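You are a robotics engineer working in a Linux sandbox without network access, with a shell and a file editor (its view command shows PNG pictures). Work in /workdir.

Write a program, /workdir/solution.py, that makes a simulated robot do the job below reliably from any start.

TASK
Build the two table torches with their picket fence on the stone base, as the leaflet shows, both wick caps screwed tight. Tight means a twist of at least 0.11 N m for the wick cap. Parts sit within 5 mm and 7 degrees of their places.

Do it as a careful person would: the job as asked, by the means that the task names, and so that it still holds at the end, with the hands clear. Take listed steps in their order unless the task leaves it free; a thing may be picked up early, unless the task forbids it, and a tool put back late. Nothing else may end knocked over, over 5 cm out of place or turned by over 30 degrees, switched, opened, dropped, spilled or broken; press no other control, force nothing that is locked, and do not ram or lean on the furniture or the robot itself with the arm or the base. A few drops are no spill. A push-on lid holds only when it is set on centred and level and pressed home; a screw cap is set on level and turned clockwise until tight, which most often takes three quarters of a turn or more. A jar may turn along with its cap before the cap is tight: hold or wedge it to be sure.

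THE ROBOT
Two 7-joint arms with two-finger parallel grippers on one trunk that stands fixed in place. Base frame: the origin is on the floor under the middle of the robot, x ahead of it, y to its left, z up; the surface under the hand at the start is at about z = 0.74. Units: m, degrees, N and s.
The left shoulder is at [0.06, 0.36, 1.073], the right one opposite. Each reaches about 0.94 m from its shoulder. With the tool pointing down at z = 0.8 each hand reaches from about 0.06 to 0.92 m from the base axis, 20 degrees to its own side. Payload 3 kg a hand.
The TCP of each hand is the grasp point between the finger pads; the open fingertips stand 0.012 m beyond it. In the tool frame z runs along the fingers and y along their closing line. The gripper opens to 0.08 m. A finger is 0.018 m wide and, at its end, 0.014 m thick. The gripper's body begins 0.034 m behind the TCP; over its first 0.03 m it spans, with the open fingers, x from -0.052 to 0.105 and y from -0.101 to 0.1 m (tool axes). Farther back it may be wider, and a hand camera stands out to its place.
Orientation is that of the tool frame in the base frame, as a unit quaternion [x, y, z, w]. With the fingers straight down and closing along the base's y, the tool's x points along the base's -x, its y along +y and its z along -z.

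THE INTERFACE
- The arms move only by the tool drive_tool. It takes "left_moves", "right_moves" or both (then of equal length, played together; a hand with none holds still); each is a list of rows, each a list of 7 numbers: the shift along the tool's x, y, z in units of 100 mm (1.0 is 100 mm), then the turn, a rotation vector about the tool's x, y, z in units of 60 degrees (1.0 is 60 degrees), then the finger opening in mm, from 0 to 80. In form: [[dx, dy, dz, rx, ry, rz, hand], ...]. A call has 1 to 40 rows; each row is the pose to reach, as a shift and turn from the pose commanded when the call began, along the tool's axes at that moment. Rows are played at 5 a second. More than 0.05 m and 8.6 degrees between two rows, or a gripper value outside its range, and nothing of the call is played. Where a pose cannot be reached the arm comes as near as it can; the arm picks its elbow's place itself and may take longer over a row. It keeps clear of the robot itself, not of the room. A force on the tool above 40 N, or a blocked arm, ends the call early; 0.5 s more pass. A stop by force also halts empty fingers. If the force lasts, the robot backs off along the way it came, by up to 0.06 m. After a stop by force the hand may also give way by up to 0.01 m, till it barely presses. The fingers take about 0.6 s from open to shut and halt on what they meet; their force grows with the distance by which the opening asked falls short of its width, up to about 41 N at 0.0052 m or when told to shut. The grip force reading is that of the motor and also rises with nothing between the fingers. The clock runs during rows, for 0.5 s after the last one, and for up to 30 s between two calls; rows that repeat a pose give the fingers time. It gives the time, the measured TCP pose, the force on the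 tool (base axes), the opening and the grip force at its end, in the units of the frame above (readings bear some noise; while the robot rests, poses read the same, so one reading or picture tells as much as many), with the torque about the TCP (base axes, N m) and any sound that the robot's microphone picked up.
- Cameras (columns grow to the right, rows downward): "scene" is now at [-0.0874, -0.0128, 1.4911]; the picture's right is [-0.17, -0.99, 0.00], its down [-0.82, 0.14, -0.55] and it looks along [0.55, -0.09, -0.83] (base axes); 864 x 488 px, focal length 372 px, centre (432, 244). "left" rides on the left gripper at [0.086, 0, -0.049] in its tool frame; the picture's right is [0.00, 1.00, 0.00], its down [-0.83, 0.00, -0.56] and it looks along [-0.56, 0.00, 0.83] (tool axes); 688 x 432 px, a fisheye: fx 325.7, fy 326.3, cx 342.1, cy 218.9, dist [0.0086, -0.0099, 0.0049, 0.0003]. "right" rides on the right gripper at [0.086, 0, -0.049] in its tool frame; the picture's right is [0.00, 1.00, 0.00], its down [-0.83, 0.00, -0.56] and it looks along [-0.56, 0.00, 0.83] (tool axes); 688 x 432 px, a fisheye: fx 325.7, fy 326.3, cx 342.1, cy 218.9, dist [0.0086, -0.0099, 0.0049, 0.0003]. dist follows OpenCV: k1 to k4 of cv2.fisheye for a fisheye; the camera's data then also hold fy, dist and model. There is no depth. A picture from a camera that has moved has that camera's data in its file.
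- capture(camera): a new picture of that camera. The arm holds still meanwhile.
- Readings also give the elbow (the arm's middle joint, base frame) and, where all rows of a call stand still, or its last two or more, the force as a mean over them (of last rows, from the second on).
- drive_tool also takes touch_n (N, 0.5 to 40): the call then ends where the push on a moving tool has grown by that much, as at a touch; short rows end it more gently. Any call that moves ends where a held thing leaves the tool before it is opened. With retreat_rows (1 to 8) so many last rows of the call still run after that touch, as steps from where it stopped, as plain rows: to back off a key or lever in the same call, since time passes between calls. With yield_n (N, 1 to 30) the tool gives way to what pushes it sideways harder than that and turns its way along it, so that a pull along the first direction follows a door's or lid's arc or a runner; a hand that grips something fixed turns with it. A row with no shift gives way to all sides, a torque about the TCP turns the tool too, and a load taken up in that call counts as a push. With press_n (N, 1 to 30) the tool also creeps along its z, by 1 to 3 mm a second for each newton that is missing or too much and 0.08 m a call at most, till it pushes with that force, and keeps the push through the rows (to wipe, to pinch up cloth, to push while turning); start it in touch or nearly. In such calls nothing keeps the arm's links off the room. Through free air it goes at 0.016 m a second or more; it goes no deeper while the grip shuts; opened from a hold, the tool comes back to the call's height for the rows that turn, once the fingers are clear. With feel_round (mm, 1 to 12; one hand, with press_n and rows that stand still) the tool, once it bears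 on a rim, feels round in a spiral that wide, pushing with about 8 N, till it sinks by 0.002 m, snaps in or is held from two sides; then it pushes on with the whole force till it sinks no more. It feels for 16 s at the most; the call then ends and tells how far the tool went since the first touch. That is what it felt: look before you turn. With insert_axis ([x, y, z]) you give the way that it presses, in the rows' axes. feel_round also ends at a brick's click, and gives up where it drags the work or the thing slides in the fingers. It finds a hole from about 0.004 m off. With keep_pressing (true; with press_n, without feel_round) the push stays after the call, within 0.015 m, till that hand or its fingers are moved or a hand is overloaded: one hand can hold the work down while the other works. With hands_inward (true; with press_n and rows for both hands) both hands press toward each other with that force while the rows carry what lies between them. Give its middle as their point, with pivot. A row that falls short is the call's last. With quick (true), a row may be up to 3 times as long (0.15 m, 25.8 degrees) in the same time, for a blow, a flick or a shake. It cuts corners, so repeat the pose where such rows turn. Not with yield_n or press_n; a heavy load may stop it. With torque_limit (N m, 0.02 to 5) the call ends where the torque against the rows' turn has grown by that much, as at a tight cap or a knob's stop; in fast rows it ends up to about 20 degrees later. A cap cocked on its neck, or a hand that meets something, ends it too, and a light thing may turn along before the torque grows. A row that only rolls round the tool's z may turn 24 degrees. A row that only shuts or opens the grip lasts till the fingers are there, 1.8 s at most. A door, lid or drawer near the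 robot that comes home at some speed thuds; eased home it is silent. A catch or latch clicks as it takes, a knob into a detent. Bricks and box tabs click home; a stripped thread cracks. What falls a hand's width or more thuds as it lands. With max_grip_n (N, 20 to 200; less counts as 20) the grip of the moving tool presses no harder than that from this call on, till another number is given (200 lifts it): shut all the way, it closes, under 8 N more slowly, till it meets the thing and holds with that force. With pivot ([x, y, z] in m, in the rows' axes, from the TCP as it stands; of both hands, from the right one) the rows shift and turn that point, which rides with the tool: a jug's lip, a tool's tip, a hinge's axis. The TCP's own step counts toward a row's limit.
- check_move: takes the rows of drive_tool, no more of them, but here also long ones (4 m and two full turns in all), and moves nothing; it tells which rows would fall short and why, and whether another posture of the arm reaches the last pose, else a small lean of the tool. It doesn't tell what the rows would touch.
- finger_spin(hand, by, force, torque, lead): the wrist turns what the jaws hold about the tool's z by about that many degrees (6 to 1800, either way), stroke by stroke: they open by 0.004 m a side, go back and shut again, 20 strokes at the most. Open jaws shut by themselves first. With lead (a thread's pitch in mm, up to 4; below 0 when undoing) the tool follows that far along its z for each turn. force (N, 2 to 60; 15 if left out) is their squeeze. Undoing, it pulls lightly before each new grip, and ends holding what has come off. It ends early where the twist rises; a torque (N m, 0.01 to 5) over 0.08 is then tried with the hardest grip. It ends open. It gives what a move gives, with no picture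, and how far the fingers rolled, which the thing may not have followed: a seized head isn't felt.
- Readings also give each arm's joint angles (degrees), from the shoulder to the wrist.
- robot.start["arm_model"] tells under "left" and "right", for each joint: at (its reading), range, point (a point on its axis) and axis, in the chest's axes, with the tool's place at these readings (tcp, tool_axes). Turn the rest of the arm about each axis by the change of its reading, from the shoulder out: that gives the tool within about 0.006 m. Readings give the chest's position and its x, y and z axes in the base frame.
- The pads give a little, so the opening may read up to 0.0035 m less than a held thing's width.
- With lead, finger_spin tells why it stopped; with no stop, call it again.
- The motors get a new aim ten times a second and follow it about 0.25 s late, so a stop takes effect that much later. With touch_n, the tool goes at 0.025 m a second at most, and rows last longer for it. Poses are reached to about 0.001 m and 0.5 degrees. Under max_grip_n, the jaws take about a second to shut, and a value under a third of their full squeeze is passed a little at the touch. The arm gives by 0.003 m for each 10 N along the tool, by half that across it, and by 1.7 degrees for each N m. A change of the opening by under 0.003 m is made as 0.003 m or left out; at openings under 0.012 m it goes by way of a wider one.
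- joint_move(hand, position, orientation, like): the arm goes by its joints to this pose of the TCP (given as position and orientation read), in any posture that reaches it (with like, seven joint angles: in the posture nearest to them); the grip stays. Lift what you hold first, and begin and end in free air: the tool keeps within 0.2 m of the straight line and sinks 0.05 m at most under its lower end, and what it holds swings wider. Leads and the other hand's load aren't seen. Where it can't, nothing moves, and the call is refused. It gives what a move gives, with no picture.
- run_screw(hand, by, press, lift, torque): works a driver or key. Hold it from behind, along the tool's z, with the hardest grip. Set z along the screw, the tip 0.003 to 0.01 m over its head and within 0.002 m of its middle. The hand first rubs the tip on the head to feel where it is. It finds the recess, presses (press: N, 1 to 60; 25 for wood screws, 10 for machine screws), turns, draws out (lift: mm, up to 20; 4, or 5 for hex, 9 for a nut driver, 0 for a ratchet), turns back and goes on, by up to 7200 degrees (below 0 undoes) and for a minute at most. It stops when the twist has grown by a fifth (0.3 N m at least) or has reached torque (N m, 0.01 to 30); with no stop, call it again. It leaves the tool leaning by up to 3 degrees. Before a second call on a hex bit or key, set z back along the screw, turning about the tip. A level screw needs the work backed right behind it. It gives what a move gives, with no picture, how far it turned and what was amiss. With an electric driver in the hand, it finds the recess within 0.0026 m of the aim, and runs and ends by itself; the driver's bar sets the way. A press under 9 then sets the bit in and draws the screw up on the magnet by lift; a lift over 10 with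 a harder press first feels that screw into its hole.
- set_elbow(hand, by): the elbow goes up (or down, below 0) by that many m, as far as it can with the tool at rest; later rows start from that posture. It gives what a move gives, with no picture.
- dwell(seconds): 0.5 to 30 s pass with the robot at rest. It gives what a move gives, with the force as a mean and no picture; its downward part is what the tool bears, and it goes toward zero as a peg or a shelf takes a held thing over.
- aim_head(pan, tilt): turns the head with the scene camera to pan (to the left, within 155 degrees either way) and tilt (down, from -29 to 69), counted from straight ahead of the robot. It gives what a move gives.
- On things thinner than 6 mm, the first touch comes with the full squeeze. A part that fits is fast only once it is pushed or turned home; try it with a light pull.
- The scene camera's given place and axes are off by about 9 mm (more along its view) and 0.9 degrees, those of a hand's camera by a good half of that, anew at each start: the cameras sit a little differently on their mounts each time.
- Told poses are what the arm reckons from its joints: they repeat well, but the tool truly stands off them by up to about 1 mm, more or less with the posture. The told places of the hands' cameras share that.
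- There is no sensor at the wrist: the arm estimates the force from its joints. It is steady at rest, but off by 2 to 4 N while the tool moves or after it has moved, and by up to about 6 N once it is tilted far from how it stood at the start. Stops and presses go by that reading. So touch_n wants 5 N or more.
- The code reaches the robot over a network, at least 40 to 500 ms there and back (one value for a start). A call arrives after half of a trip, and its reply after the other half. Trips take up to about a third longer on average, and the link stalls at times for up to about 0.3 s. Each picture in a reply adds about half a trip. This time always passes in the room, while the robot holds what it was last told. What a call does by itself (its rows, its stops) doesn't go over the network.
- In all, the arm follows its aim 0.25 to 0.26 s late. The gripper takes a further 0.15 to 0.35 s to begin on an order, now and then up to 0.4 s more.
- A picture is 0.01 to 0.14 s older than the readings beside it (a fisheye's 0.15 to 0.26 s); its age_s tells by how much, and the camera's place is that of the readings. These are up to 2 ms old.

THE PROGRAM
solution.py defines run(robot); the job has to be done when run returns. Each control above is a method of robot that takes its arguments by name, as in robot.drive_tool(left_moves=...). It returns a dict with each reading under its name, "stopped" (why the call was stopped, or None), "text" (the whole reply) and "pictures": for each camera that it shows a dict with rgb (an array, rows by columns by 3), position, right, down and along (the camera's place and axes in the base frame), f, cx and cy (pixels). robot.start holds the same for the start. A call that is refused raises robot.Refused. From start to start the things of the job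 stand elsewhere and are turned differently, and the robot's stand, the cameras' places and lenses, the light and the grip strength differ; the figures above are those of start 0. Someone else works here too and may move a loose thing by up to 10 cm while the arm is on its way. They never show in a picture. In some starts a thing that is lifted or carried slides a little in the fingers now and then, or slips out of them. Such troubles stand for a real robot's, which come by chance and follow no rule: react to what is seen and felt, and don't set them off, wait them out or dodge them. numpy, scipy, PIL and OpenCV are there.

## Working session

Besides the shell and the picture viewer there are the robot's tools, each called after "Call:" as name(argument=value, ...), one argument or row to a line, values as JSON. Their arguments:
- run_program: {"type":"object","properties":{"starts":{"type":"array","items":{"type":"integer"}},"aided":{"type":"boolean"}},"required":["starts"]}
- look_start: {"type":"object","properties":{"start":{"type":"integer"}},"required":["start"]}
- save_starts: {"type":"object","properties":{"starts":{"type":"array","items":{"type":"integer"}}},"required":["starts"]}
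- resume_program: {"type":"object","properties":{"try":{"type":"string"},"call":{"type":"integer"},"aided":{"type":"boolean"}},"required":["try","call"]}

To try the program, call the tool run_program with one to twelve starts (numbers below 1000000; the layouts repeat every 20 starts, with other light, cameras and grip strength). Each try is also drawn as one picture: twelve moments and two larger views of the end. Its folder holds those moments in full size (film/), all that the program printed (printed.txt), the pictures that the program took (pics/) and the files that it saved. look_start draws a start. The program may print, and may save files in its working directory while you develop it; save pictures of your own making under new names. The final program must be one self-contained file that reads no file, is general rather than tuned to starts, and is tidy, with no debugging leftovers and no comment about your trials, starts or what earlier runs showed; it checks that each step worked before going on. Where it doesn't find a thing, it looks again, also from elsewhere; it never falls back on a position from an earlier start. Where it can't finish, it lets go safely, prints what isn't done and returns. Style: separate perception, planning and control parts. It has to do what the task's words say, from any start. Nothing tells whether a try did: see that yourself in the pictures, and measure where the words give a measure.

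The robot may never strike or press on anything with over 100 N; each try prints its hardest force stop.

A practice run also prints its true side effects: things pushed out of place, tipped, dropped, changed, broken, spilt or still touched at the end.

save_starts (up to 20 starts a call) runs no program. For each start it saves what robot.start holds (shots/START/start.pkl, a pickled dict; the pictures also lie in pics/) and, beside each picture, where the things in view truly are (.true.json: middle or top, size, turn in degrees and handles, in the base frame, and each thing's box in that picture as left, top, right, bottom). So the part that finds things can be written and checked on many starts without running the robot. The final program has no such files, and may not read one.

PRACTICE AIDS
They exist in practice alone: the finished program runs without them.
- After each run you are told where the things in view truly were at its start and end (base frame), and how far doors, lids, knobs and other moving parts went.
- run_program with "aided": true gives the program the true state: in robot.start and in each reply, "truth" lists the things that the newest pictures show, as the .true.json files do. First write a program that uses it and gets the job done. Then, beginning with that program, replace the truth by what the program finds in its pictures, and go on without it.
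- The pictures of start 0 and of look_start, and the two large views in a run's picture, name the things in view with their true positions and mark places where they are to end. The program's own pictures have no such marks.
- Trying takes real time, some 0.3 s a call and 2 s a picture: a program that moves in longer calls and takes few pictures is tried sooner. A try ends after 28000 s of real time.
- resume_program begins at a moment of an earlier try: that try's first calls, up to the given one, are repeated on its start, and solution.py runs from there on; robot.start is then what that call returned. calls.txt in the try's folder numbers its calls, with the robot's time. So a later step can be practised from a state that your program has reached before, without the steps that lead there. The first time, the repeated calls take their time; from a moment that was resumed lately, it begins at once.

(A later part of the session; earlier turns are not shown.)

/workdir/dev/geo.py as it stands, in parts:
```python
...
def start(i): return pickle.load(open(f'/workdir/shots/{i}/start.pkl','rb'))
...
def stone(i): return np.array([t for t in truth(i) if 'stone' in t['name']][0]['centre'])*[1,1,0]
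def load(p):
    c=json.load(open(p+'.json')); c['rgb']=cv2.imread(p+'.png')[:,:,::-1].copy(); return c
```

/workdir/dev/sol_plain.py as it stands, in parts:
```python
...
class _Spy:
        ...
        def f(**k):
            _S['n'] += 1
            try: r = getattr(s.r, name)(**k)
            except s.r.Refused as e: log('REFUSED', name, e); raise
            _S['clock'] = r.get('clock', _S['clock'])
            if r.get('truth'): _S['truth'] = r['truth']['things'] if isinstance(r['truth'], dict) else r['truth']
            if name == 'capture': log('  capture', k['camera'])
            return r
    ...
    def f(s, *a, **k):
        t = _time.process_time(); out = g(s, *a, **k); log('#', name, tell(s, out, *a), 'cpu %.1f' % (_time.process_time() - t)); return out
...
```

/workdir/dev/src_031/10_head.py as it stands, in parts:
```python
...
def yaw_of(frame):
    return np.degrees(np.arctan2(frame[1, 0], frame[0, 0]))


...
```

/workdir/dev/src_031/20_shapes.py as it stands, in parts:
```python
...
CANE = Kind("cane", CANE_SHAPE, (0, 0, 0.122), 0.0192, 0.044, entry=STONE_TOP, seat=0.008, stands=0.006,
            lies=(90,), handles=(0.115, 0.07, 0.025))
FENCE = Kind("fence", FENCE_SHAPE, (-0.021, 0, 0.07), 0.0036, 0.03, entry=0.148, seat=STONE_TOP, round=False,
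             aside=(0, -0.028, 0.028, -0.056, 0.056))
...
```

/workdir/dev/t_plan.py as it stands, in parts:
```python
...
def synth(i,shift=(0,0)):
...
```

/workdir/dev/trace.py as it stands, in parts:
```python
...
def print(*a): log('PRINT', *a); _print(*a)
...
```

```bash
cd /workdir; ls dev/x_*; grep -l -i resume dev/*.py; cat dev/trace.py; ls runs | sed 's/_start.*//' | uniq -c | tail -20; sed -n 128,142p runs/034_start908/calls.txt
```

```text
dev/x_drop.py
dev/x_hook.py
dev/x_r514.py
dev/x_real.py
dev/x_slip.py
dev/x_top.py


# ---- development trace
import time as _time, traceback as _tb, json as _json
np.set_printoptions(precision=1, suppress=True, linewidth=200)
_LOG = open('log.txt', 'w'); _S = dict(clock=0, truth=[], n=0)
def log(*a): _print('[%d %.0f]' % (_S['n'], _S['clock']), *a, file=_LOG, flush=True)
_print = print
def print(*a): log('PRINT', *a); _print(*a)
class _Spy:
    def __init__(s, r): s.r = r; s.start = r.start; s.Refused = r.Refused
    def __getattr__(s, name):
        def f(**k):
            _S['n'] += 1
            try: r = getattr(s.r, name)(**k)
            except s.r.Refused as e: log('REFUSED', name, e); raise
            _S['clock'] = r.get('clock', _S['clock'])
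            if r.get('truth'): _S['truth'] = r['truth']['things'] if isinstance(r['truth'], dict) else r['truth']
            if name == 'capture': log('  capture', k['camera'])
            return r
        return f
_call = Arm.call
def _c(s, control, **k):
    out = _call(s, control, **k); r = s.reading; h = s.hand; st = s.stance
    extra = [l.split('; the comm')[0] for l in r['text'].split('\n') if not l.startswith(('left_', 'right_', 'left j', 'right j', 'chest', 'head', 'clock', 'pictures', 'hardest', 'stops so', 'truth'))]
    log('  %s %s%s p=%s yaw %.1f pit %.1f w=%.1f F=%s j=%s' % (h[0], control[:5], ' T' * ('touch_n' in k), st.place * 1000, st.yaw, st.pitch, s.width * 1000, r[h + '_wrist_force'] + ([r[q + '_wrist_torque'][2] for q in SIDES] if abs(st.place[2] - SCREW_Z) < .003 else []), s.joints.round().astype(int).tolist()), *extra)
    return out
Arm.call = _c
def _err(shape, frame):
    name = [k.name for k in (STONE, *PARTS) if k.shape is shape]; name = (name + ['fingers'])[0]
    c = apply(frame, (-0.002 * (name == 'fence'), 0, shape.height / 2))
    T = [t for t in _S['truth'] if t['name'].split()[-1] == name]
    if not T: return ''
    t = min(T, key=lambda t: length(np.array(t['centre']) - c))
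    return 'ERR %s tilt %s' % ((c - t['centre']) * 1000, t.get('tilt'))
_fit = fit_outline
def fit_outline(shape, frame, views, slack, hiders=(), in_hand=False, **k):
    f = _fit(shape, frame, views, slack, hiders, in_hand, **k)
    name = ([q.name for q in (STONE, *PARTS) if q.shape is shape] + ['fingers'])[0]; f.mount = views[0].mount if k else np.zeros(6)
    W = views[-1].tool @ f.frame if in_hand else f.frame
    d = f.frame @ np.linalg.inv(frame) if in_hand else np.linalg.inv(frame) @ f.frame
    log('    fit', name, 'HELD' * in_hand, 'n%d sup %.2f at' % (len(views), f.support), W[:3, 3] * 1000, 'lean %.1f yaw %.1f' % (lean_of(W), yaw_of(W)), 'by', d[:3, 3] * 1000, Rotation.from_matrix(d[:3, :3]).as_rotvec(degrees=True), _err(shape, W), *([f.mount[:3] * 1000, np.degrees(f.mount[3:]).round(2).tolist()] if k else []))
    _FITS.append(dict(n=_S['n'], name=name, frame=W.tolist(), held=bool(in_hand), views=len(views), support=float(f.support), mount=f.mount.tolist()))
    return f
_FITS = []
def _wrap(cls, name, tell):
    g = getattr(cls, name)
    def f(s, *a, **k):
        t = _time.process_time(); out = g(s, *a, **k); log('#', name, tell(s, out, *a), 'cpu %.1f' % (_time.process_time() - t)); return out
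    setattr(cls, name, f)
def _tell(p, w): g = p and p.grasp; return p and '%s %s at %s l%.0f y%d p%d sk%d o%.0f -> %s l%.0f y%d p%d z%.3f cost %.2f via %d%d' % (g.hand[0], g.thing.kind.name, ((g.thing.middle - w.stone.place)[:2] * 100).round(), lean_of(g.thing.frame), g.stance.yaw, g.stance.pitch, g.skew, g.opening * 1000, ((p.goal.middle - w.stone.place)[:2] * 100).round(), lean_of(p.goal.frame), p.release.yaw, p.release.pitch, p.release.place[2], p.cost, len(g.approach.stances) > 1, len(p.carry) > 1)
_wrap(Planner, 'ready', lambda s, p, th, *a: (th.kind.name, _tell(p, s.world)))
_wrap(Job, 'way_to_seat', lambda s, p, *a: _tell(p, s.world))
_wrap(Planner, 'shove', lambda s, p, th, *a: (th.kind.name, p and (p[0].hand, p[0].stance.place * 1000, p[0].stance.yaw, p[0].stance.pitch, p[1] * 1000, p[0].tightness)))
_wrap(Planner, 'careful_carry', lambda s, p, *a: ' '.join('%.0f,%.0f,%.0f' % tuple((q.place - s.world.stone.place) * 100) for q in p))
_wrap(Planner, 'way_home', lambda s, p, *a: (len(p[0]), len(p[1])))
_wrap(Planner, 'screwing', lambda s, p, *a: p and (p.holder, p.ready.yaw))
_wrap(World, 'find_parts', lambda s, o, *a: ['%s%s %.0f,%.0f' % (t.kind.name, ' lean %.0f hd %.0f z %.0f' % (lean_of(t.frame), t.heading, t.lowest * 1000) if t.fallen or t.lowest > .01 else '', *((t.middle - s.stone.place)[:2] * 100)) for t in s.loose])
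_wrap(World, 'map_room', lambda s, o, *a: (len(s.room), [k.name for k in s.bystanders], (np.array(s.sides) - s.middle[1]) * 1000, np.save('room%d.npy' % _S['n'], s.room.astype(np.float32))))
_wrap(Job, 'insert', lambda s, o, *a: (s.load.thing.kind.name, 'foot-seat %.1f' % (1000 * (s.load.foot - s.load.thing.kind.seat))))
_run = run
def run(robot):
    try: _run(_Spy(robot))
    except Exception: log(_tb.format_exc()); raise
    finally: _json.dump(_FITS, open('fits.json', 'w')); log('END cpu %.0f' % _time.process_time())
      1 012
      8 013
      1 014
      1 015
      3 016
      6 017
      4 018
      4 019
      8 020
      8 021
      8 022
      6 023
     12 024
     10 025
     12 026
      1 027
     12 028
     12 029
     12 030
     12 034
128 247.1 s drive_tool
129 247.2 s capture
130 249.5 s drive_tool
131 249.6 s capture
132 252.8 s drive_tool
133 252.9 s capture
134 255.4 s drive_tool
135 255.6 s capture
136 258.1 s drive_tool
137 259.1 s joint_move
138 285.4 s drive_tool
139 285.5 s capture
140 287.6 s drive_tool
141 287.8 s capture
142 291.7 s drive_tool
```

```bash
cd /workdir/dev; cat t_reach.py; python3 - <<'E'
import sys; sys.argv[1:]=['0']
from t_reach import *
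for i in range(20):
    w,pl=synth(i); c=w.stone.place; f=[t for t in w.loose if t.kind is FENCE][0]
    print(i,c[:2],(f.place-c)[:2]*100,'%.0f'%yaw_of(f.frame), 'canes',[((t.place-c)[:2]*100).round(0) for t in w.loose if t.kind is CANE])
E
```

```text
# t_reach.py seed layouts : share of dropped parts for which no grasp can be approached
from t_plan import *
import lib, collections
rng=np.random.default_rng(int(sys.argv[1])); np.set_printoptions(precision=0)
def real_room(i):
    if os.path.exists('/workdir/dev/maps/%d.npy'%i): return np.load('/workdir/dev/maps/%d.npy'%i)
    for r in sorted(glob.glob('/workdir/runs/02[0-9]*'),reverse=True):
        R=sorted(glob.glob(r+'/room*.npy'),key=lambda p:int(p.split('room')[1][:-4]))
        if int(r.split('start')[1])%20==i and R: return np.load(R[0]).astype(float)
def dropped(w,k):
    c=w.stone.place; two=[t for t in w.loose if t.kind is k]; rng.shuffle(two); old=two[0]; order=list(PARTS); j=order.index(k); second=rng.random()<.5
    y=-HOLE_Y if second else HOLE_Y
    built=[w.stone]+[Thing(q,w.seat(q,a)) for q in order[:j] for a in PARTS[q].values()]+[Thing(k,w.seat(k,HOLE_Y))]*second
    loose=[t for t in w.loose if order.index(t.kind)>j]+[two[1]]*(not second)
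    u=np.clip(rng.uniform(-.6,1.2),0,1); lean=0 if rng.random()<.5 else rng.choice(k.lies)
    for n in range(300):
        at=old.place[:2]+u*(w.seat(k,y)[:2,3]-old.place[:2])+rng.normal(size=2)*((.045 if lean else .02)+n*.0005)
        th=Thing(k,tipped(lean)).set_on(at,rng.uniform(-180,180))
        if w.on_stone(th):
            if np.abs((th.middle-c)[:2]/[.05,.115]).max()>1: continue
            th.frame[2,3]+=STONE_TOP+.001
        B=th.balls()
        if min(o.shape.distance(apply(np.linalg.inv(o.frame),B[:,:3])).min() for o in built+loose)>.0 and cdist(B[:,:2],w.room[w.room[:,2]<.8,:2]).min()>.003 and th.middle[0]>c[0]-.18: break
    return th,built,loose,y
def ok(pl,th,others):
    ob={h:pl.obstacles(h,others) for h in SIDES}
    return any(pl.approach(g,ob[g.hand]).cost<np.inf for g in pl.grasps(th,others))
if __name__=='__main__':
  N=collections.Counter()
  for i in map(int,sys.argv[2:]):
    w,pl=synth(i); c=w.stone.place; true=w.room; room=real_room(i)
    if room is None: continue
    for k in (CANE,BASKET,BASKET,CANISTER,CANISTER,CAP,CAP)*2:
        w.room=room; th,built,loose,y=dropped(w,k); N['all']+=1
        if ok(pl,th,built): continue
        N['none']+=1; P=lib.PITCHES; lib.PITCHES=MORE_PITCHES; a=ok(pl,th,built); w.room=true; b=ok(pl,th,built); lib.PITCHES=P; N['pitch']+=a; N['true']+=b
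        print(i,c[0].round(2),k.name,'l%.0f h%.0f z%.0f'%(lean_of(th.frame),th.heading,th.lowest*1000),(th.middle-c)[:2]*100,'pitch'*a,'true'*b,flush=True)
  print(N)
0 [ 0. -0.] [-13.   9.] 14 canes [array([-5., 31.]), array([-5., 24.])]
1 [0. 0.] [-15.   1.] -176 canes [array([-2., 26.]), array([-4., 20.])]
2 [1. 0.] [-10.   1.] 4 canes [array([-2., 31.]), array([-1., 25.])]
3 [ 0. -0.] [-12.   2.] 174 canes [array([ 1., 27.]), array([ 3., 20.])]
4 [1. 0.] [-13. -13.] -170 canes [array([-1., 24.]), array([-1., 17.])]
5 [ 0. -0.] [-13.   0.] 7 canes [array([12., 21.]), array([14., 15.])]
6 [1. 0.] [-12.  -5.] 6 canes [array([ 0., 25.]), array([ 1., 18.])]
7 [ 1. -0.] [-17.   0.] -6 canes [array([-0., 26.]), array([ 0., 20.])]
8 [1. 0.] [-14. -12.] -7 canes [array([-11.,  21.]), array([-13.,  15.])]
9 [0. 0.] [-14. -12.] -25 canes [array([-1., 26.]), array([ 3., 21.])]
10 [0. 0.] [-13.   2.] 7 canes [array([-6., 33.]), array([-6., 26.])]
11 [ 1. -0.] [-13.  -1.] 2 canes [array([11., 17.]), array([12., 11.])]
12 [0. 0.] [-13.  -8.] 161 canes [array([-1., 25.]), array([-1., 18.])]
13 [1. 0.] [-12. -10.] -10 canes [array([-2., 26.]), array([-4., 20.])]
14 [1. 0.] [-12. -12.] 8 canes [array([ 4., 23.]), array([ 8., 18.])]
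15 [ 1. -0.] [-13.  -1.] 8 canes [array([ 3., 24.]), array([ 1., 18.])]
16 [1. 0.] [-12.  -4.] -6 canes [array([ 2., 30.]), array([ 1., 24.])]
17 [0. 0.] [-12. -13.] 169 canes [array([-2., 33.]), array([-1., 26.])]
18 [ 1. -0.] [-11.   1.] -9 canes [array([ 1., 29.]), array([ 3., 22.])]
19 [1. 0.] [-15.   5.] -4 canes [array([ 2., 26.]), array([ 2., 19.])]
```

```bash
cd /workdir/dev; cat x_r514.py; cat t_plan.py; sed -n 95,140p ../runs/034_start908/calls.txt | tr '\n' ';'; python3 - <<'E'
import pickle
s=pickle.load(open('/workdir/shots/5008/start.pkl','rb')); print(s.keys())
E
```

```text
_AM={'left': {'at': [15.87, -3.99, 7.47, 133.68, 0.67, 50.27, 22.85], 'range': [[-164.0, 164.0], [-99.0, 99.0], [-164.0, 164.0], [6.0, 174.0], [-164.0, 164.0], [-33.0, 179.0], [-209.0, 119.0]], 'point': [[0.06, 0.36, 0.0], [0.06, 0.36, 0.0], [0.0388, 0.366, 0.3152], [0.1144, 0.3334, 0.3209], [0.4347, 0.1971, 0.139], [0.4347, 0.1971, 0.139], [0.5158, 0.1628, 0.032]], 'axis': [[0.0, 0.0, -1.0], [0.2735, 0.9619, 0.0], [0.067, -0.019, -0.9976], [0.396, 0.9182, 0.0091], [-0.7086, 0.2992, 0.6391], [0.3891, 0.9212, 0.0], [-0.0002, 0.0001, 1.0]], 'slides': [False, False, False, False, False, False, False], 'tcp': [0.5158, 0.1628, -0.068], 'tool_axes': [[-1.0, 0.0008, -0.0002], [0.0008, 1.0, -0.0001], [0.0002, -0.0001, -1.0]]}, 'right': {'at': [12.96, -8.61, 5.22, 135.28, 0.94, 53.23, 17.55], 'range': [[-164.0, 164.0], [-99.0, 99.0], [-164.0, 164.0], [6.0, 174.0], [-164.0, 164.0], [-33.0, 179.0], [-209.0, 119.0]], 'point': [[0.06, -0.36, 0.0], [0.06, -0.36, 0.0], [0.0139, -0.3706, 0.3124], [0.0914, -0.3451, 0.3247], [0.4315, -0.2361, 0.1614], [0.4315, -0.2361, 0.1614], [0.5155, -0.2095, 0.0545]], 'axis': [[0.0, 0.0, 1.0], [-0.2242, 0.9745, 0.0], [-0.1459, -0.0336, 0.9887], [-0.311, 0.9503, -0.0136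], [0.7645, 0.2416, -0.5976], [-0.3017, 0.9534, -0.0005], [0.0013, -0.0001, -1.0]], 'slides': [False, False, False, False, False, False, False], 'tcp': [0.5157, -0.2096, -0.0455], 'tool_axes': [[-1.0, -0.0002, -0.0013], [-0.0002, 1.0, -0.0001], [0.0013, -0.0001, -1.0]]}}
_ST=np.array([[0.9999997856161394, 0.0006548035395274945, 0.0, 0.6001637946997922], [-0.0006548035395274939, 0.9999997856161393, 0.0, 0.030528950209695864], [0.0, 0.0, 0.9999999999999998, 0.74], [0.0, 0.0, 0.0, 1.0]]); _B=[('cane', 0.07, [[0.9999997856161394, 0.0006548035395274945, 0.0, 0.6002096309475591], [-0.0006548035395274939, 0.9999997856161393, 0.0, 0.10052893520282563], [0.0, 0.0, 0.9999999999999998, 0.748], [0.0, 0.0, 0.0, 1.0]]), ('cane', -0.07, [[0.9999997856161394, 0.0006548035395274945, 0.0, 0.6001179584520253], [-0.0006548035395274939, 0.9999997856161393, 0.0, -0.039471034783433896], [0.0, 0.0, 0.9999999999999998, 0.748], [0.0, 0.0, 0.0, 1.0]]), ('fence', 0.0, [[0.9999997856161394, 0.0006548035395274945, 0.0, 0.6001637946997922], [-0.0006548035395274939, 0.9999997856161393, 0.0, 0.030528950209695864], [0.0, 0.0, 0.9999999999999998, 0.776], [0.0, 0.0, 0.0, 1.0]]), ('basket', 0.07, [[0.9999997856161394, 0.0006548035395274945, 0.0, 0.6002096309475591], [-0.0006548035395274939, 0.9999997856161393, 0.0, 0.10052893520282563], [0.0, 0.0, 0.9999999999999998, 0.866], [0.0, 0.0, 0.0, 1.0]])]
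def _x(robot):
    robot.start=dict(robot.start); robot.start.setdefault('arm_model',_AM)
    robot.start['pictures']=dict(scene=robot.capture(camera='scene')['pictures']['scene'])
    job=Job(robot); w=job.world; KN={k.name:k for k in PARTS}
    a=job.arms['left']; a.set_fingers(.065); a.lift(.13)
    w.stone=Thing(STONE,_ST.copy()); w.built={(KN[k],y):Thing(KN[k],np.array(f)) for k,y,f in _B}
    print(job.work())
_run=_x
from lib import *
from geo import start,truth,stone
from types import SimpleNamespace as NS
LIKE=eval(os.environ.get('LIKE','(-25,-15,25,135,5,60,0)'))
def boxpts(F,sx,sy,h):
    g=np.stack(np.meshgrid(np.linspace(-sx/2,sx/2,int(sx/.01)+1),np.linspace(-sy/2,sy/2,int(sy/.01)+1),np.linspace(0,h,int(h/.01)+1)),-1).reshape(-1,3)
    g=g[(np.abs(g[:,0])>sx/2-1e-6)|(np.abs(g[:,1])>sy/2-1e-6)|(g[:,2]>h-1e-6)]; return apply(F,g)
def synth(i,shift=(0,0)):
    T={}
    for t in truth(i): t=dict(t); t['centre']=np.array(t['centre'])+[*shift,0]; T.setdefault(t['name'].split()[-1],[]).append(t)
    c=T['stone'][0]['centre']; P=[]; T.setdefault('leaflet',[dict(centre=c+[.32,-.27,0],yaw=-90,size=[.42,.193])])
    for n,h in (('leaflet',.25),('holder',.03)):
        t=T[n][0]; P.append(boxpts(placed([*t['centre'][:2],TABLE],t['yaw']),*t['size'][:2],h))
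    P.append(boxpts(placed([c[0]+.15,c[1]+.38,TABLE]),.14,.22,.02)); u=np.random.default_rng(0).normal(size=(1200,3)); P.append(u/length(u)[:,None]*[.06,.095,.07]+[c[0]+.145,c[1]+.38,.80])
    rim,d=trace(np.array([(.105,.7,0),(.116,.314,0),(.2,.2,0),(.568,-.234,0),(.9,.7,0)])+[c[0],c[1],PARASOL_RIM],.012)
    P+=[rim+r*(np.cross(UP,d)+UP) for r in (0,.02,.04,.06)]
    P=np.concatenate(P); P=P[P[:,0]<c[0]+.3]
    w=NS(room=np.c_[P,np.full(len(P),.003)],sides=(c[1]-.555,c[1]+.62),stone=Thing(STONE,true_frame('stone',T['stone'][0])))
    V=World(); V.__dict__.update(w.__dict__); w=V; w.middle=c[:2]; w.table=np.stack(np.meshgrid(np.arange(c[0]-.12,c[0]+.26,CELL),np.arange(c[1]-.475,c[1]+.54,CELL),indexing='ij'),-1).reshape(-1,2)
    w.edge=trace(np.array([(-.2,-.555,0),(.34,-.555,0),(.34,.62,0),(-.2,.62,0)])+c,.005)[0][:,:2]
    w.loose=[Thing(k,true_frame(k.name,t)) for k in PARTS for t in T.get(k.name,[])]
    st=start(i); K={h:Kinematics(st,h) for h in SIDES}; parked={}
    for h in SIDES:
        q=np.array(LIKE,float); parked[h]=K[h].follow(q,glide(K[h].forward(q)[0],park_stance(h,c).frame))[-1]
    return w,Planner({h:NS(kinematics=K[h],park=park_stance(h,c),parked=parked[h]) for h in SIDES},w)
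if __name__=='__main__':
  for i in map(int,sys.argv[1:]):
    w,pl=synth(i); built=[w.stone]; loose=list(w.loose); print('start',i,w.stone.place[:2],len(loose),pl.parked['right'].round())
    for k in PARTS:
        for th,y in zip(sorted([t for t in loose if t.kind is k],key=lambda t:-t.place[1]),(HOLE_Y,-HOLE_Y) if k.round else (0,)):
            goal=w.stone.frame@placed([0,y,k.seat]); loose.remove(th); t=time.time(); p=pl.to_seat(th,y,built+loose); g=p and p.grasp; h=0
            print('  %8s'%k.name,(th.place-w.stone.place)[:2].round(2),'NONE' if p is None else '%5s pitch %3d yaw %4d %4d cost %.2f via %d%d%d'%(g.hand,g.stance.pitch,g.stance.yaw,p.release.yaw,p.cost,len(g.approach.stances)>1,len(p.carry)>1,len(p.retreat)>1),h and round(h,3),'%.1fs'%(time.time()-t),end='')
            built.append(Thing(k,goal))
            if k is CAP:
                t=time.time(); s=pl.screwing(goal[:3,3],built+loose); print('  screw',s and (s.holder,s.ready.yaw,s.grip.yaw),'%.1fs'%(time.time()-t),end='')
            print()
95 182.1 s drive_tool;96 182.2 s capture;97 184.5 s drive_tool;98 184.7 s capture;99 187.8 s drive_tool;100 187.9 s capture;101 190.4 s drive_tool;102 190.6 s capture;103 193.1 s drive_tool;104 194.2 s joint_move;105 208.7 s drive_tool;106 208.9 s capture;107 213.9 s drive_tool;108 214.0 s capture;109 215.7 s drive_tool;110 217.4 s drive_tool;111 220.3 s drive_tool;112 221.9 s drive_tool;113 223.4 s drive_tool;114 226.6 s drive_tool;115 228.3 s drive_tool;116 228.4 s capture;117 231.3 s drive_tool;118 231.5 s capture;119 233.8 s drive_tool;120 233.9 s capture;121 237.0 s drive_tool;122 237.2 s capture;123 239.7 s drive_tool;124 239.8 s capture;125 242.3 s drive_tool;126 244.0 s drive_tool;127 244.1 s capture;128 247.1 s drive_tool;129 247.2 s capture;130 249.5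 s drive_tool;131 249.6 s capture;132 252.8 s drive_tool;133 252.9 s capture;134 255.4 s drive_tool;135 255.6 s capture;136 258.1 s drive_tool;137 259.1 s joint_move;138 285.4 s drive_tool;139 285.5 s capture;140 287.6 s drive_tool;dict_keys(['stopped', 'text', 'clock', 'left_position', 'left_orientation', 'left_wrist_force', 'left_wrist_torque', 'left_width', 'left_gripper_force', 'left_joint angles', 'left_elbow', 'right_position', 'right_orientation', 'right_wrist_force', 'right_wrist_torque', 'right_width', 'right_gripper_force', 'right_joint angles', 'right_elbow', 'chest position', 'chest axes', 'head pan, tilt', 'pictures', 'arm_model'])
```

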